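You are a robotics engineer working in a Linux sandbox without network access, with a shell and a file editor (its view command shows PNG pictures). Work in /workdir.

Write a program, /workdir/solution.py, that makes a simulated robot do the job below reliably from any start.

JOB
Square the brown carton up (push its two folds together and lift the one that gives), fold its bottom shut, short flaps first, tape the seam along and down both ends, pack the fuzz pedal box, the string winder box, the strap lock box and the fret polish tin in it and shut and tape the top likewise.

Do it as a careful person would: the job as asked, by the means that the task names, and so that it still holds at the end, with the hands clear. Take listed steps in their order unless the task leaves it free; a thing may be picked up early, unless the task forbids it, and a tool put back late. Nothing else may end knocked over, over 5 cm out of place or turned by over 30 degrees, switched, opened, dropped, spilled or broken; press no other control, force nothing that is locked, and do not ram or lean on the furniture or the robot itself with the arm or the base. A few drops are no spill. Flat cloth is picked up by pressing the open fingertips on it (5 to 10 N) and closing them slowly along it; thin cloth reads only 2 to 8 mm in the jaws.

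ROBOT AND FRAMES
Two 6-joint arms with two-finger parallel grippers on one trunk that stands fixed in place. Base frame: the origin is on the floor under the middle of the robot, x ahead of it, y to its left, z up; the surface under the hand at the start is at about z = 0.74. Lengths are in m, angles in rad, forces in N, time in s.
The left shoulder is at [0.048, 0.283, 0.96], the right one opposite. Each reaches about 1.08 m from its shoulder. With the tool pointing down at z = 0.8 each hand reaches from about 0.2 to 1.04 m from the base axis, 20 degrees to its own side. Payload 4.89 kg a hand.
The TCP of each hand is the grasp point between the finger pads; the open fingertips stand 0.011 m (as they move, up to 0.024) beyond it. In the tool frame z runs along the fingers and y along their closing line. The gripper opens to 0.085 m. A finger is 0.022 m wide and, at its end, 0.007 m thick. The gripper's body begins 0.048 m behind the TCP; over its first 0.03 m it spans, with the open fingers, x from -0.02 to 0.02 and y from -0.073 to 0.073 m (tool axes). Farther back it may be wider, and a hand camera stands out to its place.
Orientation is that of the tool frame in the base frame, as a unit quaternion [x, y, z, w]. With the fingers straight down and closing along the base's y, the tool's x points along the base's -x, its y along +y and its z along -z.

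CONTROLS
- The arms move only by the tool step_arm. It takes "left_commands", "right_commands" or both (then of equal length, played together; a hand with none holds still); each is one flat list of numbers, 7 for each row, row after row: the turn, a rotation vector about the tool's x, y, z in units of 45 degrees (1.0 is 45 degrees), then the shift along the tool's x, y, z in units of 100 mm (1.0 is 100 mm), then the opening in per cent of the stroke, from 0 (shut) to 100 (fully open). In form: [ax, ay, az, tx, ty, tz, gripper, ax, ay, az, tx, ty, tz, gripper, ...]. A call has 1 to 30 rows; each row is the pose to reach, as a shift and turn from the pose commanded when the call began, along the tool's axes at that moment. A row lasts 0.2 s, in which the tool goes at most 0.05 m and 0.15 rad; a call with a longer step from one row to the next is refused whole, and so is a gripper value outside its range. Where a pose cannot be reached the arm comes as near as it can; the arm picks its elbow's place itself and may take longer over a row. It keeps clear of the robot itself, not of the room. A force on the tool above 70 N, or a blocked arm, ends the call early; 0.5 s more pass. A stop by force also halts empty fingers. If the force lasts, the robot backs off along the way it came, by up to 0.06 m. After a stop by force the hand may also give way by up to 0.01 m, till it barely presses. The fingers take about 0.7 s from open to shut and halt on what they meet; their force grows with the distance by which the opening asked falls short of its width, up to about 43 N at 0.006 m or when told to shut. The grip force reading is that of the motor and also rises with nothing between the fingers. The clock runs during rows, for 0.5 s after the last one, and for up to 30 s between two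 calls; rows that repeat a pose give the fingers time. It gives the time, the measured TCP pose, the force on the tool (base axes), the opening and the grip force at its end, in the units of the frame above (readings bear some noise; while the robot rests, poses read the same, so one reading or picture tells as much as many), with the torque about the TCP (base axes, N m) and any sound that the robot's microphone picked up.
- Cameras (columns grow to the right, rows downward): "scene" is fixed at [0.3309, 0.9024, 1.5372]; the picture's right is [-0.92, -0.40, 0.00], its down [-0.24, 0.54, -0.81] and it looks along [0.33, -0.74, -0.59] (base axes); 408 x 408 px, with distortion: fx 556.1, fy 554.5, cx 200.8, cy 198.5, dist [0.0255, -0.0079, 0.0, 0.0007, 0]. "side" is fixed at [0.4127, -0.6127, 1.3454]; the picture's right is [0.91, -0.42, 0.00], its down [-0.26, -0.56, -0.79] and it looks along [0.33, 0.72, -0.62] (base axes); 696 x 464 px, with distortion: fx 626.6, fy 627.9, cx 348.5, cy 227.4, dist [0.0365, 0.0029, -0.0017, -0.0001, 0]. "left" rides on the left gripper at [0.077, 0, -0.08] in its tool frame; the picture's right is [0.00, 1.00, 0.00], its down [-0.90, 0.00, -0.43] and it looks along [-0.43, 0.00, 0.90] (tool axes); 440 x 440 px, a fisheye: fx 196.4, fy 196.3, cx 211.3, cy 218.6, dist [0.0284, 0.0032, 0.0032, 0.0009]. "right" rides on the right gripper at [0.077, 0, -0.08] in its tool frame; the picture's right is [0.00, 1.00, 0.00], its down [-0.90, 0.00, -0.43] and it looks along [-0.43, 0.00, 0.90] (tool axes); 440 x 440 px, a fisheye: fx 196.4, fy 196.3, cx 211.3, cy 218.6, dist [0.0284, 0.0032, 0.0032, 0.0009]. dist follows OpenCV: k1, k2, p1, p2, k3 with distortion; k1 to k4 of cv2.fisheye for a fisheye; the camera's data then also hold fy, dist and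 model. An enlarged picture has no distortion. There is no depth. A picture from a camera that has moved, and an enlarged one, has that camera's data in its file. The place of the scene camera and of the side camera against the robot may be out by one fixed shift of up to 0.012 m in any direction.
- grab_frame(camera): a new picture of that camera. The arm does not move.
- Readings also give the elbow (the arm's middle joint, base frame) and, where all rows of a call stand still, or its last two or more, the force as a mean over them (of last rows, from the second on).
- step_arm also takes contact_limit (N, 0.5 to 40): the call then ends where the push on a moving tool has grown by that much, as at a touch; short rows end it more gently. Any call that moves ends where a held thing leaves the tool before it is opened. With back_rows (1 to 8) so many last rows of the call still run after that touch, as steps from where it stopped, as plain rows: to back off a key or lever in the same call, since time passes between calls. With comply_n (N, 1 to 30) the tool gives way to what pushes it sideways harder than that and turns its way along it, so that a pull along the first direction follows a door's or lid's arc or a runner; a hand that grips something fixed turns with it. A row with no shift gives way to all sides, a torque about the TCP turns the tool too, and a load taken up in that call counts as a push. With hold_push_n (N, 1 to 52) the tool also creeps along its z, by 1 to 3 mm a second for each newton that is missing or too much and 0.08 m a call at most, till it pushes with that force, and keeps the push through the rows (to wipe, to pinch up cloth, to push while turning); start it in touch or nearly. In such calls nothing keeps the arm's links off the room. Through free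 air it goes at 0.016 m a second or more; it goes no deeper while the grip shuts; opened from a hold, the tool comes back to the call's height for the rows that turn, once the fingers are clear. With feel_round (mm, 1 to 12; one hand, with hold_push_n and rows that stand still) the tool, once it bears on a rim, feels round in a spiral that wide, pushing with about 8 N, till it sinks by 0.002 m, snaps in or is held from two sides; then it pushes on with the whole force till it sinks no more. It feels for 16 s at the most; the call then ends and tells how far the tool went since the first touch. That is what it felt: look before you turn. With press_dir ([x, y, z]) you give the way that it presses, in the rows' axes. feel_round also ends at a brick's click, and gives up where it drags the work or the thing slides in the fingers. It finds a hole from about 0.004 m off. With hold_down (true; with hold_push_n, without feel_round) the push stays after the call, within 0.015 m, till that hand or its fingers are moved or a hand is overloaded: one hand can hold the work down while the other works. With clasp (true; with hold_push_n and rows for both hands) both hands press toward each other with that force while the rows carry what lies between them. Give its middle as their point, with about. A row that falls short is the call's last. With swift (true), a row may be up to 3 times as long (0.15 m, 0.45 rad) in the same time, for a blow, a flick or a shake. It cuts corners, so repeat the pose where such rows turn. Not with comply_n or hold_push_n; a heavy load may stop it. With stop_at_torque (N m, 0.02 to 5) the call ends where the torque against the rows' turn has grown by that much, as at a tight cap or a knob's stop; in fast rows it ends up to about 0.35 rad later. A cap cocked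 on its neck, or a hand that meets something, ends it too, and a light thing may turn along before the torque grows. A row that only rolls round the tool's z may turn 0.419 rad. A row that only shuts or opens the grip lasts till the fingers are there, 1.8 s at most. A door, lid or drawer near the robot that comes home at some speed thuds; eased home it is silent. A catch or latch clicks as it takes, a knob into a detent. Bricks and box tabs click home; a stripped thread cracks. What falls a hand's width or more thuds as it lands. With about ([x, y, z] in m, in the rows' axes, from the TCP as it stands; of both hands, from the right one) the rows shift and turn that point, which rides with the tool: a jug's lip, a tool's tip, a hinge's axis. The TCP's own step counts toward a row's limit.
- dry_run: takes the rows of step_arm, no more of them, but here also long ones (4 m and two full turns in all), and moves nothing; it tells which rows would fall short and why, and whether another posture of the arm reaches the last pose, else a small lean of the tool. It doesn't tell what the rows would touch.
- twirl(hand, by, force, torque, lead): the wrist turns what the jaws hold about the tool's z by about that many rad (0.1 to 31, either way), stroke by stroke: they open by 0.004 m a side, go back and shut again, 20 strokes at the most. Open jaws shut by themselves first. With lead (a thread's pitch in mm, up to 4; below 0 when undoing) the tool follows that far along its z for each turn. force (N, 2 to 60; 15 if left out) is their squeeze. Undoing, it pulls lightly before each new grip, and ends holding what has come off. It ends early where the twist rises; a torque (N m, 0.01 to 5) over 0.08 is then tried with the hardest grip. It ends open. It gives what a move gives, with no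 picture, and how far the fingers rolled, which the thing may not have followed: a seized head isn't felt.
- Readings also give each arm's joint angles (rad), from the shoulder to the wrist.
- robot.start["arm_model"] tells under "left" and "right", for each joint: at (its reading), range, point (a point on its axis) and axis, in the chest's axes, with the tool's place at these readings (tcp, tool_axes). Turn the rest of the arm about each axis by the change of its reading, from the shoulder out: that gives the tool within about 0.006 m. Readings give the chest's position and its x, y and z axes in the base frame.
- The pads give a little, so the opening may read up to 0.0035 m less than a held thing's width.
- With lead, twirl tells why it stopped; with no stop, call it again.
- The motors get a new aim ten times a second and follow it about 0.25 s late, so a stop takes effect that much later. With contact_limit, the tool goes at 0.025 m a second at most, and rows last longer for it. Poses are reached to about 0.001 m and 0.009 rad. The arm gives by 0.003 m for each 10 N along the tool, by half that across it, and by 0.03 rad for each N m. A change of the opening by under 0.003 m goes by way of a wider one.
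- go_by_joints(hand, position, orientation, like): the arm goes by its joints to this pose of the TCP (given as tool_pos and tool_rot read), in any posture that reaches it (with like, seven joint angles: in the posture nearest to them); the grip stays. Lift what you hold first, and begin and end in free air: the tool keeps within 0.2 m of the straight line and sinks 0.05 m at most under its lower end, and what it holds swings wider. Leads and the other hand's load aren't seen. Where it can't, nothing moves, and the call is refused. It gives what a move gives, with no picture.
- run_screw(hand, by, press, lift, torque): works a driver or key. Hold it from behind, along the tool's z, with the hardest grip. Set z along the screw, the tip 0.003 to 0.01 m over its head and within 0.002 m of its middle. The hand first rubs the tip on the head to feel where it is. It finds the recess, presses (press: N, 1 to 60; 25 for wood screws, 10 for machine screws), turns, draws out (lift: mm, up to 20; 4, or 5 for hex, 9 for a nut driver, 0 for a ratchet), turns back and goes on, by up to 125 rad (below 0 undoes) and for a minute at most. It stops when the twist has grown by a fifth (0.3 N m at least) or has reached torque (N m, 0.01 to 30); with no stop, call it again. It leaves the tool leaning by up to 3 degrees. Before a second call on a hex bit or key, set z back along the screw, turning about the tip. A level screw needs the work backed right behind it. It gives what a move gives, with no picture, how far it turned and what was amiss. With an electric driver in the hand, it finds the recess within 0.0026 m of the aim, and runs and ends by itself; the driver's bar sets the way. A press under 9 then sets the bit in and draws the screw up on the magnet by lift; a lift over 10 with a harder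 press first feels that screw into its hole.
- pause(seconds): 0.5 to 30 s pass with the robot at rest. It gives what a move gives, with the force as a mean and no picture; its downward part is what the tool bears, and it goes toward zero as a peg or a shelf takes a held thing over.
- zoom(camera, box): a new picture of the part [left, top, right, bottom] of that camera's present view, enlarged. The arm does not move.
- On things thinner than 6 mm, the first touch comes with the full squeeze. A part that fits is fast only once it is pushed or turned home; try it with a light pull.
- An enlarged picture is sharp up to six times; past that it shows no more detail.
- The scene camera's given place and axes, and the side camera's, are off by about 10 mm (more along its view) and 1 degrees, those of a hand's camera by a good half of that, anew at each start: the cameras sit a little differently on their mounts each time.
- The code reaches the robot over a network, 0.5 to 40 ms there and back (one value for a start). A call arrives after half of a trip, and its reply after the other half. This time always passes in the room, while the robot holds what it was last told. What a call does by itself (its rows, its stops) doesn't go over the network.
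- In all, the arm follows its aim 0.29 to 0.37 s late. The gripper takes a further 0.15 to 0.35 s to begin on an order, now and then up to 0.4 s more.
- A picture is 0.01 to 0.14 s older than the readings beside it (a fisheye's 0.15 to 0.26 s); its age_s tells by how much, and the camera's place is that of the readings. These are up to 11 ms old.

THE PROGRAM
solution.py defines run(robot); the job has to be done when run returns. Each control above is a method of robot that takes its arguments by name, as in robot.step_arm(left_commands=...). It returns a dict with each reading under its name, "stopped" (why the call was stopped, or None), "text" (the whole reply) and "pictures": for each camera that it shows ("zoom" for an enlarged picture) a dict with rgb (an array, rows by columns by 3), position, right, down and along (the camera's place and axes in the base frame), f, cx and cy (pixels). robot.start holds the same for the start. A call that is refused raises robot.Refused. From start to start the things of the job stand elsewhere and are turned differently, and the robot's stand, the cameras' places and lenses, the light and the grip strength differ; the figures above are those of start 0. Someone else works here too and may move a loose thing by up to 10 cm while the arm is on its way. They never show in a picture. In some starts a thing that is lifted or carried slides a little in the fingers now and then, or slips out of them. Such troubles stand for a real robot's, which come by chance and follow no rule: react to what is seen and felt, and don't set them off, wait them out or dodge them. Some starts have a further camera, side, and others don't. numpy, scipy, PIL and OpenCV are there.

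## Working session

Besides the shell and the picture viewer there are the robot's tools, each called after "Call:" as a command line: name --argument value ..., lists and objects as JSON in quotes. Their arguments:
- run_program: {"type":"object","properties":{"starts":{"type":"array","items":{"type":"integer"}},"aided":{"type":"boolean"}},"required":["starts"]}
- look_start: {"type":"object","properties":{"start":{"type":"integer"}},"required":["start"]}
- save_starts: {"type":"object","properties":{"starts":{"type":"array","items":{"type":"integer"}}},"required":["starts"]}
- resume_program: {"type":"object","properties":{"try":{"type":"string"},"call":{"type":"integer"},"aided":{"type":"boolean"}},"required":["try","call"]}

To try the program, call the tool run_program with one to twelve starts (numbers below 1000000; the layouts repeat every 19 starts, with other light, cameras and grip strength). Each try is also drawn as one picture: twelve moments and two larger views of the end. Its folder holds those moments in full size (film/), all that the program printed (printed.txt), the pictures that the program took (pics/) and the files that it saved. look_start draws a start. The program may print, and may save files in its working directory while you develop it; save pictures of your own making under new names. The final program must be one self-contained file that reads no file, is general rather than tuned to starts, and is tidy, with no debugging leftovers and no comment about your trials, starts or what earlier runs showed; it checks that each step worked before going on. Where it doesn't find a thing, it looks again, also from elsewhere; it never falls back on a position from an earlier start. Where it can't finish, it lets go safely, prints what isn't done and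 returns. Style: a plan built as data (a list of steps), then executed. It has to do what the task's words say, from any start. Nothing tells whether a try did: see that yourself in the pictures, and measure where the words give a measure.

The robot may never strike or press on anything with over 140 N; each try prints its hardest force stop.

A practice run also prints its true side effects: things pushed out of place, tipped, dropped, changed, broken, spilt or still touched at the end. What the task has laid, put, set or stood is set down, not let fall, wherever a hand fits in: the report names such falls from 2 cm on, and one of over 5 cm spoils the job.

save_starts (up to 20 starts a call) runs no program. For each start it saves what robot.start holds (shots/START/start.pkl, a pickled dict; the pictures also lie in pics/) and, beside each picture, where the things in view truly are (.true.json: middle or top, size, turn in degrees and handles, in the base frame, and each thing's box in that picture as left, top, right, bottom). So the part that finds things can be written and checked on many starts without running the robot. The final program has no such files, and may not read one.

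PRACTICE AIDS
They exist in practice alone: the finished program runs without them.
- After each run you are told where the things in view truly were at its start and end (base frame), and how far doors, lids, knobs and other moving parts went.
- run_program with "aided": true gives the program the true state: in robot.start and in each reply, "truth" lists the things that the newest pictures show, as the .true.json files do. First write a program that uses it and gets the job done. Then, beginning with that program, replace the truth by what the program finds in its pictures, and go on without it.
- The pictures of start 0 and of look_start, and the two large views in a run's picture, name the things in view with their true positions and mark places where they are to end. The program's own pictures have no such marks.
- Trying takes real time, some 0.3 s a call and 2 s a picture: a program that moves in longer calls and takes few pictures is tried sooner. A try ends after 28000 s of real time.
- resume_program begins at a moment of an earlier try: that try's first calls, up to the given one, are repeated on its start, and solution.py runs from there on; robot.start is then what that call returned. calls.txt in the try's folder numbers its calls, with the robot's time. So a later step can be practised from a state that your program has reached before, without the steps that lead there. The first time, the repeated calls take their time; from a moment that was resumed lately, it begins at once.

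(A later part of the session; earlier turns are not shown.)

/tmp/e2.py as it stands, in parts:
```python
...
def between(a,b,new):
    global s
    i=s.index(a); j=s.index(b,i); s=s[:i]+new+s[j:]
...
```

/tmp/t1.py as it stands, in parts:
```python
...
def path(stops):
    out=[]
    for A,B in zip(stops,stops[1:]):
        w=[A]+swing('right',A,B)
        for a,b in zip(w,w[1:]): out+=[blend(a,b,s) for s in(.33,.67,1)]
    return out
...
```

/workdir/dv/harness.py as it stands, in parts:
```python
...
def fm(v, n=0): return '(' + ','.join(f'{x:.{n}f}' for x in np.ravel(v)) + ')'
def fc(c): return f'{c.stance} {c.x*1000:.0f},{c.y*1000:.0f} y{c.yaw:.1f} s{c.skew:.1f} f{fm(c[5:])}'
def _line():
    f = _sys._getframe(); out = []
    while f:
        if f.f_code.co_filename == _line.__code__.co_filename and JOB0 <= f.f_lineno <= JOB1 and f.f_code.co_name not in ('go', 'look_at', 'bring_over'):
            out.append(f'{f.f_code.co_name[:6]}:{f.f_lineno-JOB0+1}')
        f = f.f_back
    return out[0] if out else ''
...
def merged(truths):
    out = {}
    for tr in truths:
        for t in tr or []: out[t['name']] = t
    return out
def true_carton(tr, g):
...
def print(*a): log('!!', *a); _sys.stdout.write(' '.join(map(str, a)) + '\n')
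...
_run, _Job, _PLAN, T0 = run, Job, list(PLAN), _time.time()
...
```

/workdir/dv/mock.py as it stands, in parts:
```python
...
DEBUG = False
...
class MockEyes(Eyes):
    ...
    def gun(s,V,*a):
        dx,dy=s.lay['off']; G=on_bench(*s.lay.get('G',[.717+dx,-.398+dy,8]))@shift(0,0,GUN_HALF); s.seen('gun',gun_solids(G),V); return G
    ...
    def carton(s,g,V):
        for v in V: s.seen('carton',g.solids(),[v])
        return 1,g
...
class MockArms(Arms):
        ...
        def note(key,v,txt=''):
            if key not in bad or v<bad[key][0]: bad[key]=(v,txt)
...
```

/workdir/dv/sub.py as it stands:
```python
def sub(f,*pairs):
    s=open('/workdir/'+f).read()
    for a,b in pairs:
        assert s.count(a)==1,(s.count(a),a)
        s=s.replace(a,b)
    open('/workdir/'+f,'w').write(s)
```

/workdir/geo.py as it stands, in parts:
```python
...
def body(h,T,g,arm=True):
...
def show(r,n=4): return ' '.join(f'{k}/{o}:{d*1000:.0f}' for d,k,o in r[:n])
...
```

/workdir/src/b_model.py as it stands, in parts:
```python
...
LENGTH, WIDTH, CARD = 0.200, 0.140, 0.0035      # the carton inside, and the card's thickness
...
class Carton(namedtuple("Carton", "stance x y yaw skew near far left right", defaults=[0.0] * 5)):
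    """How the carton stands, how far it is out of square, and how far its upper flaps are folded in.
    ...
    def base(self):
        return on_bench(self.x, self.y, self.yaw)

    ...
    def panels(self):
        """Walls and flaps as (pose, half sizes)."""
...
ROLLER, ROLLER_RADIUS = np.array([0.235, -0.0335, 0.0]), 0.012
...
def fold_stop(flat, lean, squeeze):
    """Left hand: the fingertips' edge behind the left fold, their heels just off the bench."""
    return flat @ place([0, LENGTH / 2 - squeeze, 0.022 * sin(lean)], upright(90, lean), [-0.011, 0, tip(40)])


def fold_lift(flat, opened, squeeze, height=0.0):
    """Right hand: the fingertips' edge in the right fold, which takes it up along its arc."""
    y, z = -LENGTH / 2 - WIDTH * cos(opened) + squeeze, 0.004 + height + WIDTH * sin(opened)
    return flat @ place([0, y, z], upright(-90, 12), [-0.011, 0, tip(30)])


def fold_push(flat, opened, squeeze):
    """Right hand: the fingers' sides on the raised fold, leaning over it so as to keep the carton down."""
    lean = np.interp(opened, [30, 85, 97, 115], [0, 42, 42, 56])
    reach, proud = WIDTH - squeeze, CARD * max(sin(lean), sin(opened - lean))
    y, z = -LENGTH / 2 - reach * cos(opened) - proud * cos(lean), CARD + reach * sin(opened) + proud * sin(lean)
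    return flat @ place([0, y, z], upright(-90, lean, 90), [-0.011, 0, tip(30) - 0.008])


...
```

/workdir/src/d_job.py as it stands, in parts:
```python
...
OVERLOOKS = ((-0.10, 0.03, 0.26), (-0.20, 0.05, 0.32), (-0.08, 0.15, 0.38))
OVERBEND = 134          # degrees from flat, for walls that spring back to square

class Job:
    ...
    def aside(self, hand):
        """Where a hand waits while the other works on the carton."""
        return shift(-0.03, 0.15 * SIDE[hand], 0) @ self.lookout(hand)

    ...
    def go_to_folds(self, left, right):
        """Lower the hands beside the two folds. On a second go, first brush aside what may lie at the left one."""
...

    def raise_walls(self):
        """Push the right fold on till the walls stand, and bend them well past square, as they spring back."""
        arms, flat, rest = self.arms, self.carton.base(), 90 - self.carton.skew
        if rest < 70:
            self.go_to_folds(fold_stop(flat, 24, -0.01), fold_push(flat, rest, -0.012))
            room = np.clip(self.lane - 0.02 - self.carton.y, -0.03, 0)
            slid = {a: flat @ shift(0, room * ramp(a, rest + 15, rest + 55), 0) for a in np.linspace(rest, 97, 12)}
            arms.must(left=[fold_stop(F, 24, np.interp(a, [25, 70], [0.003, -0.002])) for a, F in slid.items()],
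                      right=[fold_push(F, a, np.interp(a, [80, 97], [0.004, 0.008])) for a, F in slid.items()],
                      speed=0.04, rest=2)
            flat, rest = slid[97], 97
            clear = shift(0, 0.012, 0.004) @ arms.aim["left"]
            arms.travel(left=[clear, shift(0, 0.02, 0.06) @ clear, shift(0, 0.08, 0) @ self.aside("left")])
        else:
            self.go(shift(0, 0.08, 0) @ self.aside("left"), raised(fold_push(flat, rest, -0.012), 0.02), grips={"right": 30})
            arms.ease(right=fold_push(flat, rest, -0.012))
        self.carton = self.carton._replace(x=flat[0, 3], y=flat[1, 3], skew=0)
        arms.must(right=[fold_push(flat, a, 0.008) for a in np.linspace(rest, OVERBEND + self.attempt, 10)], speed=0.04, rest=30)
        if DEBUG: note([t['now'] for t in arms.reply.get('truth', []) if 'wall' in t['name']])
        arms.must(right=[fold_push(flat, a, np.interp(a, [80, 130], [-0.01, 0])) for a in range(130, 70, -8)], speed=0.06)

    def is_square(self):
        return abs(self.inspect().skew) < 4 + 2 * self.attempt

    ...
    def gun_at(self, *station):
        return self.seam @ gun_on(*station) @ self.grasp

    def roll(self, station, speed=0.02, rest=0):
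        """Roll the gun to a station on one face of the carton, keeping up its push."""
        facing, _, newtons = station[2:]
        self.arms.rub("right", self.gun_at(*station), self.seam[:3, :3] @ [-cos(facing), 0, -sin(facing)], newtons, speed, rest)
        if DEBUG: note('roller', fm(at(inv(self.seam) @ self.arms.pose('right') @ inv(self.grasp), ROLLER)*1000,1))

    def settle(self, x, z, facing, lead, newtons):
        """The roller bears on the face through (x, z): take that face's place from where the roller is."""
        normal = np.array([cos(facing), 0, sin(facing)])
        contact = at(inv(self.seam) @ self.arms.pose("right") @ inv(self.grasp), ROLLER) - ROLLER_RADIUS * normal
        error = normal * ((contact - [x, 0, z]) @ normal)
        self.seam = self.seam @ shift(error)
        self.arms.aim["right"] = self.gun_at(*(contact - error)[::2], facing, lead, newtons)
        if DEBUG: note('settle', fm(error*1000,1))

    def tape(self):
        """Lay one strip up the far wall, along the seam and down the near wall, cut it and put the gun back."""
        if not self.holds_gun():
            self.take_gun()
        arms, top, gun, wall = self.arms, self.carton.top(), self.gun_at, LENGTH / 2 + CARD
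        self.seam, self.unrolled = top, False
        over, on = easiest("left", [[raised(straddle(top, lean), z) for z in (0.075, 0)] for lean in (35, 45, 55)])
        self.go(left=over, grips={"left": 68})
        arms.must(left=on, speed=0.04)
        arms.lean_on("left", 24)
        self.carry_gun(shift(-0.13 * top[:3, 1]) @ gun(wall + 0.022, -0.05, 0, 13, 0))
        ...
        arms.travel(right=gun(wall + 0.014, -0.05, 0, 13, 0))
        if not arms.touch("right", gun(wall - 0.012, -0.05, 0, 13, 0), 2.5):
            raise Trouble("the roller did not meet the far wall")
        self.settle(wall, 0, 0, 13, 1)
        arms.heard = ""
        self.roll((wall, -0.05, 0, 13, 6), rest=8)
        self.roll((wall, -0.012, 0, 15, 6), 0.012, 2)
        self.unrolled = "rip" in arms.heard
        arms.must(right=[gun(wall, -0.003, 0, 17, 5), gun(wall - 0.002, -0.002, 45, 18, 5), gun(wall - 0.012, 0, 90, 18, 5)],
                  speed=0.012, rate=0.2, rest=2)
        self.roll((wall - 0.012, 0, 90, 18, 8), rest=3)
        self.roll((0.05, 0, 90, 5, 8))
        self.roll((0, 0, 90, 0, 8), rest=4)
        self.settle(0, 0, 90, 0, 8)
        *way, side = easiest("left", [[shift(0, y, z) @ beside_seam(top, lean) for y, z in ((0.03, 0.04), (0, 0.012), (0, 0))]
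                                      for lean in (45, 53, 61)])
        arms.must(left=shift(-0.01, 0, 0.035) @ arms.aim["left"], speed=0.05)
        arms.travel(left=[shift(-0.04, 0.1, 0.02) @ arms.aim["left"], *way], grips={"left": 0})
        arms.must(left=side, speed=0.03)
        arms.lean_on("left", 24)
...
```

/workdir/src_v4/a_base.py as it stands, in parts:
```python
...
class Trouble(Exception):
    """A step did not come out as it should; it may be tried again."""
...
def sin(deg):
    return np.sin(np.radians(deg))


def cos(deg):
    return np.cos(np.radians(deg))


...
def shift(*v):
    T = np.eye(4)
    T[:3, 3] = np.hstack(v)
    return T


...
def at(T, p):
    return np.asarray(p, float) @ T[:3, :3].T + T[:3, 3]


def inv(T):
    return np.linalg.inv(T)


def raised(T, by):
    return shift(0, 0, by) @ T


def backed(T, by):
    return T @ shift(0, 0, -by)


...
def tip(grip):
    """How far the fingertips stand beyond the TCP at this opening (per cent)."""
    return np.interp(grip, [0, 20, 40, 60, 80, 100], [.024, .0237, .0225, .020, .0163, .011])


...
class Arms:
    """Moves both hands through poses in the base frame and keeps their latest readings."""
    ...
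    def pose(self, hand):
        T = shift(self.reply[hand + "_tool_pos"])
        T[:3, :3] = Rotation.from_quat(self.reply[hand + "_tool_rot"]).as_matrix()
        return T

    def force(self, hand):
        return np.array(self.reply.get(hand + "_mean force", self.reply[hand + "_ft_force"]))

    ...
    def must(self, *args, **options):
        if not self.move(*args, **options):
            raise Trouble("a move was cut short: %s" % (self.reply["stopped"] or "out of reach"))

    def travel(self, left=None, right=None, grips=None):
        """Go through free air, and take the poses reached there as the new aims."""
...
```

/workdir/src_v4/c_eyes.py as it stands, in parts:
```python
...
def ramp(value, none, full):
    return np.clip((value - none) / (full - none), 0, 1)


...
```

```bash
cd /workdir; for d in runs/063* runs/05[2-58]*; do [ -f $d/log.txt ] && echo ${d:5} $(awk '/== 4 /,/== 5 /' $d/log.txt | grep -E "^ +\[[0-9.]+, |SEEN" | sed -E 's/f\(.*//; s/SEEN [0-9.]+ side//' | tr -s ' ' | tr '\n' '|') $(awk '/== 4 /,/== 5 /' $d/log.txt | grep -E "raise_:.* r\(" | tail -2 | head -1 | grep -o 'F([^)]*)'); done; grep -n "def ramp" -A4 src/*.py; sed -n 1,200p dv/mock.py
```

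```text
063_start381 [130.8, 49.2, 130.8]| 780,-106 y0.8 s4.5 | [133.9, 46.1, 133.9]| 780,-89 y1.4 s-0.6 | F(0.1,-0.2,0.8)
063_start383 [132.8, 47.2, 132.8]| 666,-111 y-1.4 s1.9 | F(-0.3,-0.1,0.9)
063_start384 [133.7, 46.3, 133.7]| 624,-142 y0.8 s0.7 | F(-0.2,-0.3,0.9)
063_start386 [128.1, 51.9, 128.1]| 731,-144 y-1.1 s7.9 | [133.4, 46.6, 133.4]| 733,-128 y-1.0 s0.0 | F(-0.1,-0.3,0.5)
063_start387 [133.8, 46.2, 133.8]| 631,-72 y0.0 s0.6 | F(-0.0,-0.1,1.1)
063_start390 [133.4, 46.6, 133.4]| 621,-221 y-0.1 s1.1 | F(0.2,-0.6,0.5)
063_start392 [132.2, 47.8, 132.2]| 676,-260 y-0.1 s2.7 | F(0.0,-0.2,0.9)
063_start393 [131.6, 48.4, 131.6]| 781,-212 y0.2 s3.2 | F(-0.2,-0.3,1.2)
063_start394 [140.2, 39.8, 39.8]| 779,-81 y-1.2 s49.4 | 779,-81 y-1.2 s49.4 | [30.1, 149.9, 30.1]| 779,-103 y-1.0 s59.6 | 779,-103 y-0.9 s60.0 | [38.6, 141.4, 38.6]| 781,66 y-0.9 s51.4 | 781,-80 y0.4 s-86.4 | 785,12 y-3.2 s-15.9 | F(-0.1,-1.6,1.7)
063_start397 [134.0, 46.0, 134.0]| 716,-300 y-1.0 s0.1 | F(0.1,-0.5,0.6)
052_start21 [131.2, 48.8, 131.2]| 659,-250 y0.1 s4.0 | [133.8, 46.2, 133.8]| 658,-235 y0.1 s-0.6 | F(0.0,-0.4,0.4)
052_start22 [133.4, 46.6, 133.4]| 678,-117 y0.3 s1.3 | F(-0.0,-0.1,1.1)
052_start23 [132.7, 47.3, 132.7]| 623,-132 y0.7 s2.0 | F(0.3,-0.2,1.0)
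052_start24 [132.9, 47.1, 132.9]| 678,-114 y-0.8 s1.8 | F(-0.1,-0.2,1.0)
052_start26 [130.1, 49.9, 130.1]| 632,-48 y-0.0 s5.2 | [133.4, 46.6, 133.4]| 633,-31 y0.0 s-0.0 | F(-0.2,-0.3,0.6)
052_start28 [131.6, 48.4, 131.6]| 685,-167 y0.4 s3.5 | F(-0.0,-0.4,0.5)
052_start30
052_start31 [133.2, 46.8, 133.2]| 675,-271 y0.5 s1.3 | F(0.4,-0.2,1.0)
052_start34 [132.0, 48.0, 132.0]| 628,-209 y-0.2 s2.9 | F(-0.1,-0.2,0.9)
052_start37 [132.5, 47.5, 132.5]| 720,-137 y0.0 s2.5 | F(-0.2,-0.4,0.8)
053_start21
054_start21
055_start22 [133.0, 47.0, 133.0]| 675,-114 y-0.1 s1.8 | F(-0.2,-0.3,0.9)
055_start26 [132.0, 48.0, 132.0]| 632,-59 y-0.3 s2.9 | F(-0.1,-0.3,0.6)
055_start30 [131.9, 48.1, 131.9]| 687,-148 y-0.5 s3.1 | F(-0.3,-0.3,0.9)
055_start38
055_start42 [130.3, 49.7, 130.3]| 621,-121 y-0.6 s5.0 | [133.2, 46.8, 133.2]| 622,-100 y-0.7 s0.1 | F(0.2,-0.4,0.6)
055_start44 [132.2, 47.8, 132.2]| 732,-163 y-0.0 s2.5 | F(-0.2,-0.3,0.6)
055_start46 [133.0, 47.0, 133.0]| 673,-248 y-0.4 s1.6 | F(-0.1,-0.3,0.7)
055_start48 [132.9, 47.1, 132.9]| 638,-212 y-0.6 s1.8 | F(-0.0,-0.1,1.1)
055_start51 [128.3, 51.7, 128.3]| 769,-206 y-0.0 s7.6 | [134.3, 45.7, 134.3]| 769,-191 y0.5 s-1.1 | F(-0.2,-0.4,0.6)
055_start52 [132.3, 47.7, 132.3]| 768,-145 y-1.3 s2.6 | F(0.1,-0.3,0.8)
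058_start191 [131.4, 48.6, 131.4]| 786,-113 y0.2 s3.6 | F(-0.0,-0.4,0.9)
058_start202 [133.5, 46.5, 133.5]| 672,-262 y0.5 s0.9 | F(-0.2,-0.3,0.8)
src/c_eyes.py:8:def ramp(value, none, full):
src/c_eyes.py-9-    return np.clip((value - none) / (full - none), 0, 1)
src/c_eyes.py-10-
src/c_eyes.py-11-
src/c_eyes.py-12-def sample(image, points):
"""Runs the job on a robot that only follows its rows; reports reach and clearances.  mock.py LAYOUTS [deep(D/C) [steps]]"""
import sys, json, pickle
sys.path.insert(0,'/workdir')
import geo
for f in ('a_base','b_model','c_eyes','d_job'): exec(compile(open(f'/workdir/src/{f}.py').read(),f,'exec'))
DEBUG = False
np.set_printoptions(precision=3,suppress=True)
LAY=json.load(open('/workdir/layouts.json'))
class Fake:
    class Refused(Exception): pass
    def __init__(s,n):
        s.start=pickle.load(open(f'/workdir/shots/{n}/start.pkl','rb')); s.o=dict(s.start); s.rows=[]; s.calls=0; s.time=0; s.pics=0
        s.T={}; s.g=dict(left=100,right=100); s.width={}
        for h in HANDS:
            T=shift(s.o[h+'_tool_pos']); T[:3,:3]=Rotation.from_quat(s.o[h+'_tool_rot']).as_matrix(); s.T[h]=T
    def step_arm(s,**kw):
        s.calls+=1; T0=dict(s.T); R={h:np.reshape(kw[h+'_commands'],(-1,7)) for h in HANDS if h+'_commands' in kw}
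        n=len(next(iter(R.values()))); s.time+=.2*n+.5; stop=None
        if 'contact_limit' in kw and s.job.mock_touch: n=max(1,int(n*.6)); stop='touch'
        for i in range(n):
            for h,r in R.items():
                D=shift(r[i,3:6]/10); D[:3,:3]=cv2.Rodrigues(r[i,:3]*np.pi/4)[0]; T=T0[h]@D
                d,a=apart(s.T[h],T); assert d<=.0501 and a<=.1501,(d,a); s.T[h]=T; s.g[h]=r[i,6]; assert 0<=r[i,6]<=100
                if r[i,6]>0: s.width.pop(h,None)
            s.rows.append((dict(s.T),{h:max(s.g[h],s.width.get(h,0)/STROKE) for h in HANDS},s.job.carton,GUN_GRASP if s.job.holds_gun() else None,{n:i for n,i in s.job.items.items() if n not in s.job.packed},list(R),line()))
        o=dict(s.o,stopped=stop,text='heard: snap' if s.job.holds_gun() and 'hold_push_n' not in kw else 'heard: rip')
        for h in HANDS:
            o[h+'_tool_pos']=s.T[h][:3,3]; o[h+'_tool_rot']=Rotation.from_matrix(s.T[h][:3,:3]).as_quat(); o[h+'_ft_force']=[0,10*SIDE[h],-4.1*(h=='right')]; o[h+'_finger_gap']=max(s.g[h]*.00085,s.width.get(h,0))
        s.o=o; return o
def line():
    f=sys._getframe(); out=[]
    while f:
        if f.f_code.co_filename=='d_job' and f.f_code.co_name not in('go','look_at','bring_over'): out.append(f.f_lineno)
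        f=f.f_back
    return out[0]
class MockEyes(Eyes):
    def picture(s,hand,points,margin):
        r=s.arms.robot; r.pics+=1
        class R:
            def zoom(_,camera,box):
                C=s.arms.pose(hand)@s.mount[hand]; f,c=s.lens[hand]; m=(np.array(box[:2])+box[2:])/2-c; a=np.linalg.norm(m)/f
                C=C@turn([-m[1],m[0],1e-9],np.degrees(a)); F=220*2**.5/np.tan(2**.5*(box[2]-box[0])/2/f)
                return dict(pictures=dict(zoom=dict(rgb=np.zeros((440,440,3)),position=C[:3,3],right=C[:3,0],along=C[:3,2],f=F,cx=219.5,cy=219.5)))
        s.arms.robot=R(); v=Eyes0.picture(s,hand,points,margin); s.arms.robot=r; return v
    def balance(s,*a): pass
    def bench_edge(s,*a): return .6+s.lay['off'][0]
    def seen(s,what,solids,views):
        k=max(v.shows(solids) for v in views)
        if k<1: print('   only partly in view',what,k)
    def flat_carton(s,V,*a): c=Carton('side',*s.lay['C'],88); s.seen('flat',c.solids(),V); return c
    def gun(s,V,*a):
        dx,dy=s.lay['off']; G=on_bench(*s.lay.get('G',[.717+dx,-.398+dy,8]))@shift(0,0,GUN_HALF); s.seen('gun',gun_solids(G),V); return G
    def handle_end(s): return 0
    def item(s,i,V,near,within,*a,packed=False):
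        T=on_bench(*s.lay[i.name]) if not packed else s.job.carton.base()@shift(i.x,np.sign(i.tilt)*.04,0); s.seen(i.name,item_solids(i,T),V); return i._replace(pose=T)
    def carton(s,g,V):
        for v in V: s.seen('carton',g.solids(),[v])
        return 1,g
    def calibrate(s,g,V):
        for v in V: s.seen('cal',g.solids(),[v])
        return g
    def fold(s,*a): return 60
    def taped(s,*a): return np.arange(26)>0
class MockArms(Arms):
    def touch(s,*a,**k):
        s.robot.job.mock_touch=True; r=Arms.touch(s,*a,**k); s.robot.job.mock_touch=False; return r
    def take(s,h,w): s.robot.width[h]=w; Arms.take(s,h,w)
Eyes0=Eyes; Eyes=MockEyes
def one(n,deep,only):
    r=Fake(n); job=Job(r); job.arms.__class__=MockArms; job.eyes.lay=LAY[n]; r.job=job.eyes.job=job; job.mock_touch=False
    if 'patch' in globals(): patch(job)
    room=geo.room(*LAY[n]['off']); out=[]; prev={}
    for k,(what,step,check,*args) in enumerate(PLAN+[('end',Job.let_go,lambda j:1)]):
        r.rows=[]; job.earlier=None; step(job,*args); job.earlier=None
        if not check(job,*args): print('check fails',what)
        bad={}
        if only and k not in only: prev={}; continue
        def note(key,v,txt=''):
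            if key not in bad or v<bad[key][0]: bad[key]=(v,txt)
        for i,(T,g,c,held,items,moving,ln) in enumerate(r.rows):
            for h in moving:
                q,reach=joints(h,T[h]); m=np.minimum(q-JOINT_RANGE[:,0],JOINT_RANGE[:,1]-q)
                if reach<.004: note((ln,h[0],'reach'),reach)
                if m.min()<.04: note((ln,h[0],f'j{m.argmin()+1}'),m.min()/10)
                if h in prev and np.abs(q-prev[h]).max()>.6: note((ln,h[0],'JUMP'),0)
                prev[h]=q
            if deep and (i%3==0 or i==len(r.rows)-1) and c is not None:
                B={h:geo.body(h,T[h],g[h]) for h in HANDS}
                if held is not None: B['right'].update(geo.gunbody(T['right']@inv(held)))
                obs=dict(room); obs.update({i.name[:6]:(i.pose@shift(0,0,i.size[2]/2),np.array(i.size)/2) for i in items.values() if not(args and getattr(args[0],'name','')==i.name)})
                if held is None: obs.update(roll=(job.gun@shift(.134,.0245,0),np.array([.055,.055,.029])),handle=(job.gun,np.array([.07,.011,.016])))
                for h in moving:
                    for d,a,b in geo.clear(B[h],obs,.006):
                        if not(b=='bench' and a in('pad','roll','roller','plate','handle')) and not(b=='handle' and a=='pad'): note((ln,h[0],a+'/'+b),d)
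                    for d,a,b in geo.clear({k:v for k,v in B[h].items() if k not in('roller','plate') and (k!='pad' or step in(Job.pack,Job.push_aside))},dict(enumerate(c.panels())),.004):
                        if step in(Job.pack,Job.push_aside) or 'C' in deep: note((ln,h[0],f'{a}/C{b}'),d)
                if np.linalg.norm(T['left'][:3,3]-T['right'][:3,3])<.7:
                    for d,a,b in geo.between(B['left'],B['right'],.06)[:1]:
                        if d<.01 or {a,b}&{'w1','w2','w3','knob','fore','body'}: note((ln,'l',a+'/r.'+b),d)
        if bad: print(f'{n:2d} {k:2d} {what[:14]:14s}',' '.join(f'{a}{b}:{c}{v*1000:+.0f}' for (a,b,c),(v,_) in bad.items())[:230])
    return r
if __name__=='__main__':
    ls=range(19) if sys.argv[1]=='all' else eval('['+sys.argv[1]+']')
    for n in ls: r=one(n,sys.argv[2] if len(sys.argv)>2 and sys.argv[2]!='-' else '',eval('['+sys.argv[3]+']') if len(sys.argv)>3 else None)
    print('calls',r.calls,'pics',r.pics,'time',r.time)
```

```bash
cd /workdir; cp -r src src_v5; cat > /tmp/e.py <<'E'
exec(open('/workdir/dv/sub.py').read())
s=open('/workdir/src/d_job.py').read()
a=s.index('    def raise_walls(self):'); b=s.index('    def is_square(self):')
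s=s[:a]+'''    def raise_walls(self):
        """Push the right fold on till the walls stand, and bend them well past square, as they spring back.

        The left hand braces the carton till the walls lean so far over that a push from above cannot slide it away.
        """
        arms, flat, rest = self.arms, self.carton.base(), 90 - self.carton.skew
        self.go_to_folds(fold_brace(flat, rest, -0.01), fold_push(flat, rest, -0.012))
        room = np.clip(self.lane - 0.02 - self.carton.y, -0.08, 0)
        slid = {a: flat @ shift(0, room * ramp(a, min(max(rest, 55), 90), 100), 0) for a in np.linspace(rest, BRACED, 14)}
        arms.must(left=[fold_brace(F, a, np.interp(a, [25, 70], [0.003, 0])) for a, F in slid.items()],
                  right=[fold_push(F, a, np.interp(a, [80, 110], [0.004, 0.007])) for a, F in slid.items()], speed=0.04, rest=2)
        flat, clear = slid[BRACED], shift(0, 0.012, 0.004) @ arms.aim["left"]
        self.carton = self.carton._replace(x=flat[0, 3], y=flat[1, 3], skew=0)
        arms.travel(left=[clear, backed(clear, 0.08), shift(0, 0.08, 0) @ self.aside("left")])
        arms.must(right=[fold_push(flat, a, 0.008) for a in np.linspace(BRACED, OVERBEND, 7)], speed=0.04, rest=30)
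        if DEBUG: note([t['now'] for t in arms.reply.get('truth', []) if 'wall' in t['name']])
        arms.must(right=[fold_push(flat, a, np.interp(a, [80, 130], [-0.01, 0])) for a in range(130, 70, -8)], speed=0.06)

'''+s[b:]
open('/workdir/src/d_job.py','w').write(s)
sub('src/d_job.py',('OVERBEND = 134          # degrees from flat, for walls that spring back to square','BRACED, OVERBEND = 107, 134     # degrees from flat; from the second, the walls spring back to square'))
sub('src/b_model.py',('''def fold_lift(flat, opened, squeeze, height=0.0):''','''def fold_brace(flat, opened, squeeze):
    """Left hand: at the left fold, and leaning out of the way of the wall as that rises."""
    return raised(fold_stop(flat, np.interp(opened, [55, 90], [24, 43]), squeeze), np.interp(opened, [55, 90], [0, 0.01]))


def fold_lift(flat, opened, squeeze):'''),('0.004 + height + WIDTH','0.004 + WIDTH'),
('[30, 85, 97, 115], [0, 42, 42, 56]','[30, 85, 115], [0, 42, 56]'),('tip(30) - 0.008','tip(30) - 0.013'))
E
python3 /tmp/e.py; time python3 dv/mock.py all C 4
```

```text
 0  4 square the car 195r:link/C9-2 195r:plug/C9-2 195r:link/C11-2 195r:link/C10-2 195r:plug/C3-1 195r:body/C9-1 195r:body/C3+3 197r:link/C9-2 197r:plug/C3-1 197r:link/C10-1 197r:link/C11-1 197r:plug/C9-1 197r:body/C9+1
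 1  4 square the car 195r:link/C9-2 195r:plug/C9-2 195r:link/C10-2 195r:link/C11-2 195r:plug/C3-1 195r:body/C9-1 195r:body/C3+3 197r:link/C9-2 197r:plug/C3-1 197r:link/C10-1 197r:link/C11-1 197r:plug/C9-1 197r:body/C9+1
 2  4 square the car 195r:link/C9-2 195r:plug/C9-2 195r:link/C10-2 195r:link/C11-2 195r:plug/C3-1 195r:body/C9-1 195r:body/C3+3 197r:link/C9-2 197r:plug/C3-1 197r:link/C10-1 197r:link/C11-1 197r:plug/C9-1 197r:body/C9+1
 3  4 square the car 195r:link/C9-2 195r:plug/C9-2 195r:link/C10-2 195r:link/C11-2 195r:plug/C3-1 195r:body/C9-1 195r:body/C3+3 197r:link/C9-2 197r:plug/C3-1 197r:link/C10-1 197r:link/C11-1 197r:plug/C9-1 197r:body/C9+1
 4  4 square the car 195r:link/C9-2 195r:plug/C9-2 195r:link/C10-2 195r:link/C11-2 195r:plug/C3-1 195r:body/C9-1 195r:body/C3+3 197r:link/C9-2 197r:plug/C3-1 197r:link/C10-1 197r:link/C11-1 197r:plug/C9-1 197r:body/C9+1
 5  4 square the car 195r:link/C9-2 195r:plug/C9-2 195r:link/C10-2 195r:link/C11-2 195r:plug/C3-1 195r:body/C9-1 195r:body/C3+3 197r:link/C9-2 197r:plug/C3-1 197r:link/C10-1 197r:link/C11-1 197r:plug/C9-1 197r:body/C9+1
 6  4 square the car 195r:link/C9-2 195r:plug/C9-2 195r:link/C11-2 195r:link/C10-2 195r:plug/C3-1 195r:body/C9-1 195r:body/C3+3 197r:link/C9-2 197r:plug/C3-1 197r:link/C10-1 197r:link/C11-1 197r:plug/C9-1 197r:body/C9+1
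 7  4 square the car 195r:link/C9-2 195r:plug/C9-2 195r:link/C10-2 195r:link/C11-2 195r:plug/C3-1 195r:body/C9-1 195r:body/C3+3 197r:link/C9-2 197r:plug/C3-1 197r:link/C10-1 197r:link/C11-1 197r:plug/C9-1 197r:body/C9+1
 8  4 square the car 195r:link/C9-2 195r:plug/C9-2 195r:link/C10-2 195r:link/C11-2 195r:plug/C3-1 195r:body/C9-1 195r:body/C3+3 197r:link/C9-2 197r:plug/C3-1 197r:link/C11-1 197r:link/C10-1 197r:plug/C9-1 197r:body/C9+1
 9  4 square the car 195r:link/C9-2 195r:plug/C9-2 195r:link/C10-2 195r:link/C11-2 195r:plug/C3-1 195r:body/C9-1 195r:body/C3+3 197r:link/C9-2 197r:plug/C3-1 197r:link/C10-1 197r:link/C11-1 197r:plug/C9-1 197r:body/C9+1
10  4 square the car 195r:link/C9-2 195r:plug/C9-2 195r:link/C10-2 195r:link/C11-2 195r:plug/C3-1 195r:body/C9-1 195r:body/C3+3 197r:link/C9-2 197r:plug/C3-1 197r:link/C10-1 197r:link/C11-1 197r:plug/C9-1 197r:body/C9+1
11  4 square the car 195r:link/C9-2 195r:plug/C9-2 195r:link/C10-2 195r:link/C11-2 195r:plug/C3-1 195r:body/C9-1 195r:body/C3+3 197r:link/C9-2 197r:plug/C3-1 197r:link/C10-1 197r:link/C11-1 197r:plug/C9-1 197r:body/C9+1
12  4 square the car 195r:link/C9-2 195r:plug/C9-2 195r:link/C10-2 195r:link/C11-2 195r:plug/C3-1 195r:body/C9-1 195r:body/C3+3 197r:link/C9-2 197r:plug/C3-1 197r:link/C10-1 197r:link/C11-1 197r:plug/C9-1 197r:body/C9+1
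13  4 square the car 195r:link/C9-2 195r:plug/C9-2 195r:link/C11-2 195r:link/C10-2 195r:plug/C3-1 195r:body/C9-1 195r:body/C3+3 197r:link/C9-2 197r:plug/C3-1 197r:link/C10-1 197r:link/C11-1 197r:plug/C9-1 197r:body/C9+1
   only partly in view strap lock box 0.875
14  4 square the car 195r:link/C9-2 195r:plug/C9-2 195r:link/C10-2 195r:link/C11-2 195r:plug/C3-1 195r:body/C9-1 195r:body/C3+3 197r:link/C9-2 197r:plug/C3-1 197r:link/C10-1 197r:link/C11-1 197r:plug/C9-1 197r:body/C9+1
15  4 square the car 195r:link/C9-2 195r:plug/C9-2 195r:link/C10-2 195r:link/C11-2 195r:plug/C3-1 195r:body/C9-1 195r:body/C3+3 197r:link/C9-2 197r:plug/C3-1 197r:link/C10-1 197r:link/C11-1 197r:plug/C9-1 197r:body/C9+1
16  4 square the car 195r:link/C9-2 195r:plug/C9-2 195r:link/C10-2 195r:link/C11-2 195r:plug/C3-1 195r:body/C9-1 195r:body/C3+3 197r:link/C9-2 197r:plug/C3-1 197r:link/C10-1 197r:link/C11-1 197r:plug/C9-1 197r:body/C9+1
17  4 square the car 195r:link/C9-2 195r:plug/C9-2 195r:link/C10-2 195r:link/C11-2 195r:plug/C3-1 195r:body/C9-1 195r:body/C3+3 197r:link/C9-2 197r:plug/C3-1 197r:link/C10-1 197r:link/C11-1 197r:plug/C9-1 197r:body/C9+1
18  4 square the car 195r:link/C9-2 195r:plug/C9-2 195r:link/C11-2 195r:link/C10-2 195r:plug/C3-1 195r:body/C9-1 195r:body/C3+3 197r:link/C9-2 197r:plug/C3-1 197r:link/C10-1 197r:link/C11-1 197r:plug/C9-1 197r:body/C9+1
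calls 294 pics 68 time 1020.6000000000003
real	1m50.214s
user	1m49.847s
sys	0m0.396s
```

```bash
cd /workdir; cat > /tmp/t.py <<'E'
import sys; sys.path.insert(0,'/workdir'); import geo
for f in ('a_base','b_model','c_eyes'): exec(open(f'/workdir/src/{f}.py').read())
for a in (15,40,60,75,85,95,101,107,115,125,134):
    c=Carton('side',.68,-.1,0,90-a); F=c.base(); obs=dict(enumerate(c.panels()))
    R=geo.body('right',fold_push(F,a,0.008 if a>80 else .004),30); L=geo.body('left',fold_brace(F,a,0),40)
    print(a,'R',geo.show(geo.clear(R,obs,.03),5),'| L',geo.show(geo.clear(L,obs,.03),6) if a<110 else '','|',geo.show(geo.between(L,R,.1),2) if a<110 else '', 'cam z %.3f'%(L['cam'][:,2].min()-.74))
E
python3 /tmp/t.py
```

```text
15 R pad/9:-2 pad/0:-2 link/9:19 pad/1:22 pad/2:22 | L pad/3:2 pad/6:5 pad/4:20 pad/5:20 pad/7:26 pad/8:26 |  cam z 0.064
40 R pad/0:-1 pad/9:-0 link/9:17 link/0:22 pad/1:22 | L pad/3:1 pad/6:5 pad/4:19 pad/5:19 pad/7:26 pad/8:26 |  cam z 0.064
60 R pad/0:-1 pad/9:-1 link/9:15 link/0:22 pad/1:22 | L pad/3:0 pad/6:7 pad/4:19 pad/5:19 pad/8:27 pad/7:27 |  cam z 0.060
75 R pad/9:-1 pad/0:-1 link/9:12 link/0:21 pad/1:22 | L pad/3:0 pad/6:12 pad/4:19 pad/5:19 link/3:27 pad/7:30 |  cam z 0.048
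85 R pad/9:-1 pad/0:-1 link/9:6 link/10:18 link/11:18 | L pad/3:-2 pad/6:15 pad/5:18 pad/4:18 link/3:23 link/4:28 |  cam z 0.039
95 R pad/9:-2 pad/0:-1 link/9:5 link/10:17 link/11:17 | L pad/3:-1 link/3:15 pad/6:16 pad/4:18 pad/5:18 link/5:21 |  cam z 0.035
101 R pad/9:-2 pad/0:-1 link/9:4 link/10:16 link/11:16 | L pad/3:-2 link/3:10 plug/3:12 link/4:15 link/5:15 pad/6:16 |  cam z 0.035
107 R pad/9:-2 pad/0:-1 link/9:4 plug/9:14 link/10:15 | L plug/3:-2 pad/3:-2 link/3:4 plug/9:5 link/5:9 link/4:9 | w3/w3:86 plug/plug:90 cam z 0.035
115 R pad/9:-2 pad/0:-2 link/9:3 plug/9:8 link/10:14 | L  |  cam z 0.035
125 R pad/9:-1 pad/0:-1 link/9:4 plug/9:9 link/10:15 | L  |  cam z 0.035
134 R pad/0:-1 pad/9:-0 link/9:5 plug/9:10 link/10:16 | L  |  cam z 0.035
```

```bash
cd /workdir; cat > /tmp/e.py <<'E'
exec(open('/workdir/dv/sub.py').read())
sub('src/d_job.py',('BRACED, OVERBEND = 107, 134','BRACED, OVERBEND = 100, 134'),
('room * ramp(a, min(max(rest, 55), 90), 100)','room * ramp(a, np.clip(rest, 50, 80), 95)'),
('np.interp(a, [80, 110], [0.004, 0.007])','np.interp(a, [80, 100], [0.004, 0.006])'),
('np.linspace(rest, BRACED, 14)','np.linspace(rest, BRACED, 13)'),
('np.linspace(BRACED, OVERBEND, 7)','np.linspace(BRACED, OVERBEND, 9)[1:]'),
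('shift(0, 0.012, 0.004) @ arms.aim["left"]','shift(0, 0.02, 0.002) @ arms.aim["left"]'))
sub('src/b_model.py',('[55, 90], [24, 43]), squeeze), np.interp(opened, [55, 90], [0, 0.01]))','[55, 85], [24, 35]), squeeze), np.interp(opened, [55, 85], [0, 0.008]))'),
('[30, 85, 115], [0, 42, 56]','[30, 85, 100, 115], [0, 44, 54, 57]'),('tip(30) - 0.013','tip(30) - 0.012'))
sub('src/d_job.py',
('''    def settle(self, x, z, facing, lead, newtons):
        """The roller bears on the face through (x, z): take that face's place from where the roller is."""
        normal = np.array([cos(facing), 0, sin(facing)])
        contact = at(inv(self.seam) @ self.arms.pose("right") @ inv(self.grasp), ROLLER) - ROLLER_RADIUS * normal
        error = normal * ((contact - [x, 0, z]) @ normal)
        self.seam = self.seam @ shift(error)
        self.arms.aim["right"] = self.gun_at(*(contact - error)[::2], facing, lead, newtons)
        if DEBUG: note('settle', fm(error*1000,1))
''','''    def settle(self, x, z, facing, lead, newtons):
        """The roller bears on the face through (x, z). That tells where a wall is or, on top, how far the gun has slid."""
        normal = np.array([cos(facing), 0, sin(facing)])
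        contact = at(inv(self.seam) @ self.arms.pose("right") @ inv(self.grasp), ROLLER) - ROLLER_RADIUS * normal
        error = normal * ((contact - [x, 0, z]) @ normal)
        self.seam, self.grasp = self.seam @ shift(error[0], 0, 0), shift(-error[2], 0, 0) @ self.grasp
        self.arms.aim["right"] = self.gun_at(*(contact - error)[::2], facing, lead, newtons)
        if DEBUG: note('settle', fm(error*1000,1))

    def climb(self, wall):
        """Take the roller over the far edge. If it hangs there, the gun has slid down in the fingers, so go higher."""
        stations = [(wall, -0.002, 0, 17, 5), (wall - 0.002, 0.001, 45, 18, 5), (wall - 0.014, 0.003, 90, 18, 5)]
        for _ in range(5):
            self.arms.must(right=[self.gun_at(*station) for station in stations], speed=0.012, rate=0.2, rest=3)
            if self.arms.force("right") @ self.seam[:3, 0] < 2.5:
                return
            self.grasp, stations = shift(-0.004, 0, 0) @ self.grasp, stations[-1:]
        raise Trouble("the roller hangs at the far edge")
'''),
('''        arms.must(right=[gun(wall, -0.003, 0, 17, 5), gun(wall - 0.002, -0.002, 45, 18, 5), gun(wall - 0.012, 0, 90, 18, 5)],
                  speed=0.012, rate=0.2, rest=2)
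        self.roll((wall - 0.012, 0, 90, 18, 8), rest=3)
''','''        self.climb(wall)
        self.roll((wall - 0.014, 0, 90, 18, 8), rest=4)
'''))
E
python3 /tmp/e.py; sed -i 's/for a in (15,40,60,75,85,95,101,107,115,125,134)/for a in (60,75,85,95,100,115,125,134)/; s/a<110/a<101/g' /tmp/t.py; python3 /tmp/t.py; sed -i "s/\[:230\])/[:400])/; s/if step in(Job.pack,Job.push_aside) or 'C' in deep/if step in(Job.pack,Job.push_aside) or 'C' in deep/" dv/mock.py; python3 dv/mock.py all D 4
```

```text
60 R pad/0:-2 pad/9:-1 link/9:16 pad/1:22 pad/2:22 | L pad/3:0 pad/6:7 pad/4:19 pad/5:19 pad/7:27 pad/8:27 |  cam z 0.062
75 R pad/0:-2 pad/9:-1 link/9:13 pad/1:22 pad/2:22 | L pad/3:-0 pad/6:11 pad/4:19 pad/5:19 link/3:25 pad/8:29 |  cam z 0.055
85 R pad/0:-1 pad/9:-1 link/9:6 link/10:18 link/11:18 | L pad/3:-1 pad/6:14 pad/4:18 pad/5:18 link/3:20 link/4:25 |  cam z 0.050
95 R pad/9:-1 pad/0:-1 link/9:4 link/10:16 link/11:16 | L pad/3:-2 plug/3:11 link/3:11 pad/6:14 link/4:16 link/5:16 | w3/w3:84 cam z 0.050
100 R pad/9:-2 pad/0:-1 link/9:3 plug/9:12 link/10:15 | L pad/3:-2 plug/3:-0 link/3:7 plug/9:7 link/4:11 link/5:11 | w3/w3:56 body/w3:76 cam z 0.050
115 R pad/9:-1 pad/0:-1 link/9:3 plug/9:7 link/10:14 | L  |  cam z 0.050
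125 R pad/0:-2 pad/9:-2 link/9:4 plug/9:8 link/10:15 | L  |  cam z 0.050
134 R pad/0:-1 pad/9:-1 link/9:5 plug/9:9 link/10:16 | L  |  cam z 0.050
 0  4 square the car 190l:w3/r.w3+57 194l:w3/r.w3+60
 1  4 square the car 190l:w3/r.w3+57 194l:w3/r.w3+60
 2  4 square the car 190l:w3/r.w3+57 194l:w3/r.w3+60Traceback (most recent call last):
  File "/workdir/dv/mock.py", line 104, in <module>
    for n in ls: r=one(n,sys.argv[2] if len(sys.argv)>2 and sys.argv[2]!='-' else '',eval('['+sys.argv[3]+']') if len(sys.argv)>3 else None)
                   ~~~^^^^^^^^^^^^^^^^^^^^^^^^^^^^^^^^^^^^^^^^^^^^^^^^^^^^^^^^^^^^^^^^^^^^^^^^^^^^^^^^^^^^^^^^^^^^^^^^^^^^^^^^^^^^^^^^^^^^^^
  File "/workdir/dv/mock.py", line 74, in one
    r.rows=[]; job.earlier=None; step(job,*args); job.earlier=None
                                 ~~~~^^^^^^^^^^^
  File "d_job", line 471, in tape
  File "d_job", line 449, in climb
Trouble: the roller hangs at the far edge
```

```bash
cd /workdir; sed -i "s/\[0,10\*SIDE\[h\],-4.1/[0,10*SIDE[h]*(not s.job.holds_gun()),-4.1/" dv/mock.py; cat > /tmp/e.py <<'E'
exec(open('/workdir/dv/sub.py').read())
sub('src/d_job.py',('np.interp(a, [25, 70], [0.003, 0])','np.interp(a, [25, 70], [0.003, -0.002])'))
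sub('src/b_model.py',('[55, 85], [24, 35]), squeeze), np.interp(opened, [55, 85], [0, 0.008]))','[55, 85], [24, 36]), squeeze), np.interp(opened, [55, 85], [0, 0.009]))'))
E
python3 /tmp/e.py; python3 dv/mock.py all D 4 | grep -v "^.. *4 square the car 190l:w3/r.w3+[56][0-9]\( 194l:w3/r.w3+[56][0-9]\)*$"
cat > /tmp/x2.py <<'E'

def _tr(job, tag):
    tr = merged([job.arms.reply.get('truth')]); c = true_carton(tr, job.carton._replace(skew=0)); a=job.arms
    note(tag, c and fc(c)[:26], true_carton.note[:14] if c else '', 'L', fm(a.force('left'),1), 'R', fm(a.force('right'),1))
_play = Arms.play
def _split(self, rows, **o):
    job = _J[0] if _J else None
    if not job or o or 'raise' not in _line(): return _play(self, rows, **o)
    n = len(next(iter(rows.values())))
    for i in range(0, n, 6):
        ok = _play(self, {h: r[i:i+6] for h, r in rows.items()}); _tr(job, _line())
        if not ok: return ok
    return True
_J = []
Arms.play = _split
def _raise(self):
    _J.append(self); _Job.raise_walls(self); _J.clear()
_PLAN[4] = (_PLAN[4][0], _raise, _PLAN[4][2])
E
X=/tmp/x2.py ./mk 4 063_start394 4
```

```text
   only partly in view strap lock box 0.875
calls 294 pics 68 time 1022.6000000000004
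resume 063_start394 call 39
```

Call:
resume_program --try "063_start394" --call 39 --aided true

```text
start 394: the program ran to its end; ended at 188 s after 30 calls; force stops 0; side effects: none; picture: runs/067_start394/film.png
truly, at the start (base frame, m): brown carton middle [0.848, -0.121, 0.742], turned -103.0 degrees; fuzz pedal box middle [0.797, 0.113, 0.761], turned 174.0 degrees; brown carton inside top [0.804, -0.111, 0.813], turned -103.0 degrees; string winder box middle [1.003, 0.124, 0.755], turned -149.0 degrees; strap lock box middle [0.796, 0.23, 0.753], turned -90.0 degrees; fret polish tin middle [0.888, 0.208, 0.755], turned -77.0 degrees; bass knob middle [0.696, 0.305, 0.749], turned -90.0 degrees; bridge thumb nut middle [0.696, 0.36, 0.75], turned -90.0 degrees; bridge saddle middle [0.64, 0.305, 0.749], turned -90.0 degrees; bass knob middle [0.752, 0.36, 0.749], turned -90.0 degrees; bridge saddle middle [0.64, 0.36, 0.749], turned -90.0 degrees; bridge thumb nut middle [0.696, 0.415, 0.75], turned -90.0 degrees; bass knob middle [0.752, 0.415, 0.749], turned -90.0 degrees; bridge saddle middle [0.64, 0.415, 0.749], turned -90.0 degrees; thumb rest middle [0.86, 0.385, 0.749], turned 0.0 degrees; bridge thumb nut middle [0.696, 0.47, 0.75], turned -90.0 degrees
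truly, at the end (base frame, m): brown carton middle [0.778, -0.144, 0.742], turned -91.0 degrees; fuzz pedal box middle [0.797, 0.113, 0.761], turned 174.0 degrees; brown carton inside top [0.734, -0.144, 0.813], turned -91.0 degrees; string winder box middle [1.003, 0.124, 0.755], turned -149.0 degrees; strap lock box middle [0.796, 0.23, 0.753], turned -90.0 degrees; fret polish tin middle [0.888, 0.208, 0.755], turned -77.0 degrees; brown carton back wall middle [0.778, -0.141, 0.885], turned to 88.8 degrees (shut 90.0, open 0.0); brown carton back bottom flap middle [0.692, -0.14, 0.885], turned to 0.0 degrees (shut 90.0, open 0.0); brown carton right wall middle [0.777, -0.245, 0.814], turned to 91.2 degrees (shut 90.0, open 0.0); brown carton left wall middle [0.78, -0.041, 0.814], turned to 91.2 degrees (shut 90.0, open 0.0); brown carton left bottom flap middle [0.697, -0.04, 0.814], turned to 0.0 degrees (shut 90.0, open 0.0); brown carton right bottom flap middle [0.695, -0.244, 0.814], turned to -0.0 degrees (shut 90.0, open 0.0); brown carton back top flap middle [0.865, -0.142, 0.885], turned to 0.0 degrees (shut 90.0, open 0.0); brown carton right top flap middle [0.859, -0.246, 0.814], turned to -0.0 degrees (shut 90.0, open 0.0); brown carton left top flap middle [0.862, -0.042, 0.814], turned to 0.0 degrees (shut 90.0, open 0.0); brown carton front bottom flap middle [0.692, -0.143, 0.742], turned to 0.1 degrees (shut 90.0, open 0.0)
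truly, parts that move: brown carton back wall turns from 90 (shut) to 0 (open) degrees: 165.4 at the start, 45.7 to 165.4 on the way, 88.8 at the end; brown carton left wall turns from 90 (shut) to 0 (open) degrees: 14.6 at the start, 14.6 to 134.3 on the way, 91.2 at the end; brown carton right wall turns from 90 (shut) to 0 (open) degrees: 14.6 at the start, 14.6 to 134.3 on the way, 91.2 at the end; brown carton left bottom flap turns from 90 (shut) to 0 (open) degrees: 0 at the start, 0 to 0 on the way, 0 at the end; brown carton back bottom flap turns from 90 (shut) to 0 (open) degrees: 0 at the start, 0 to 0 on the way, 0 at the end; brown carton right bottom flap turns from 90 (shut) to 0 (open) degrees: -0 at the start, -0 to -0 on the way, -0 at the end; brown carton back top flap turns from 90 (shut) to 0 (open) degrees: 0 at the start, 0 to 0 on the way, 0 at the end; brown carton right top flap turns from 90 (shut) to 0 (open) degrees: -0 at the start, -0 to -0 on the way, -0 at the end
The carton is packed, shut and taped.
```

```bash
cd /workdir; grep -v '^\[' runs/067*/log.txt | cut -c1-200
```

```text
== 4 square the carton up (0 s)
      raise_:190 side 778,-134 y-0.8 s66.5  rms0.5 tilt0 l L (0.9,4.2,3.2) R (0.3,-4.5,0.2)
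      raise_:190 side 778,-134 y-0.8 s52.2  rms0.6 tilt0 l L (-0.7,3.5,5.0) R (-0.3,-4.9,0.5)
      raise_:190 side 778,-135 y-0.6 s37.6  rms0.5 tilt0 l L (0.9,5.4,3.8) R (0.1,-3.3,1.0)
      raise_:190 side 778,-144 y-0.6 s16.4  rms0.6 tilt0 l L (1.8,5.7,0.9) R (-0.6,-2.9,4.2)
      raise_:190 side 778,-160 y-0.8 s-6.9  rms0.5 tilt0 l L (-0.2,3.7,-0.7) R (0.8,-0.6,5.9)
      raise_:190 side 778,-162 y-1.0 s-12.7 rms0.5 tilt0 l L (0.0,2.2,-1.2) R (-0.2,-1.0,4.5)
      raise_:194 side 778,-162 y-1.0 s-13.2 rms0.5 tilt0 l L (0.3,0.0,-0.1) R (-0.7,-0.9,3.6)
      raise_:194 side 778,-162 y-1.1 s-13.1 rms0.5 tilt0 l L (-0.3,-0.1,0.1) R (0.2,-0.8,4.4)
      raise_:194 side 778,-162 y-1.0 s-13.7 rms0.4 tilt0 l L (-0.1,0.7,0.3) R (0.3,-0.4,1.9)
      raise_:194 side 778,-162 y-1.0 s-13.7 rms0.4 tilt0 l L (0.3,-0.7,0.3) R (-0.5,-0.1,1.5)
      raise_:194 side 778,-162 y-1.0 s-13.7 rms0.4 tilt0 l L (0.0,0.0,0.2) R (-0.4,-0.6,1.6)
      raise_:195 side 778,-159 y-0.9 s-25.1 rms0.5 tilt0 l L (-0.3,0.2,0.3) R (0.3,0.1,1.1)
      raise_:195 side 778,-157 y-0.8 s-36.5 rms0.5 tilt0 l L (0.8,-0.5,-0.7) R (0.0,-0.9,2.3)
      raise_:195 side 778,-156 y-1.0 s-44.2 rms0.5 tilt0 l L (-0.4,0.0,0.1) R (-0.0,-0.7,0.8)
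      raise_:195 side 778,-156 y-1.0 s-44.2 rms0.5 tilt0 l L (0.1,-0.0,-0.0) R (-0.3,-0.3,0.6)
      raise_:195 side 778,-156 y-0.9 s-44.2 rms0.5 tilt0 l L (0.1,-0.1,0.1) R (-0.1,-0.3,0.5)
      raise_:195 side 778,-156 y-0.9 s-44.2 rms0.5 tilt0 l L (0.0,0.1,-0.1) R (-0.1,-0.3,0.8)
      raise_:195 side 778,-156 y-0.9 s-44.2 rms0.5 tilt0 l L (0.1,0.1,-0.1) R (-0.1,-0.4,0.7)
      raise_:195 side 778,-156 y-0.9 s-44.2 rms0.5 tilt0 l L (0.1,0.1,0.2) R (-0.3,-0.2,0.5)
      [134.2, 45.8, 134.2]
      raise_:197 side 778,-144 y-0.7 s-19.5 rms0.4 tilt0 l L (0.1,-0.6,0.5) R (0.1,-0.3,0.8)
      raise_:197 side 778,-144 y-0.7 s-1.2  rms0.6 tilt0 l L (0.2,0.5,0.1) R (0.4,0.3,-0.3)
      raise_:197 side 778,-144 y-0.7 s-1.2  rms0.5 tilt0 l L (-0.1,-0.3,1.2) R (0.0,-0.6,-0.8)
   SEEN 0.88 side 778,-144 y-0.7 s-1.3 f(0,0,0,0)  err(-0.1,+0.2) y+0.0 s-0.1 true f(-0,0,0,0) rms0.6 tilt0 l
!! The carton is packed, shut and taped.
== end (85 s)
```

```bash
cd /workdir; ./mk 12 063_start390 11
```

```text
resume 063_start390 call 111
```

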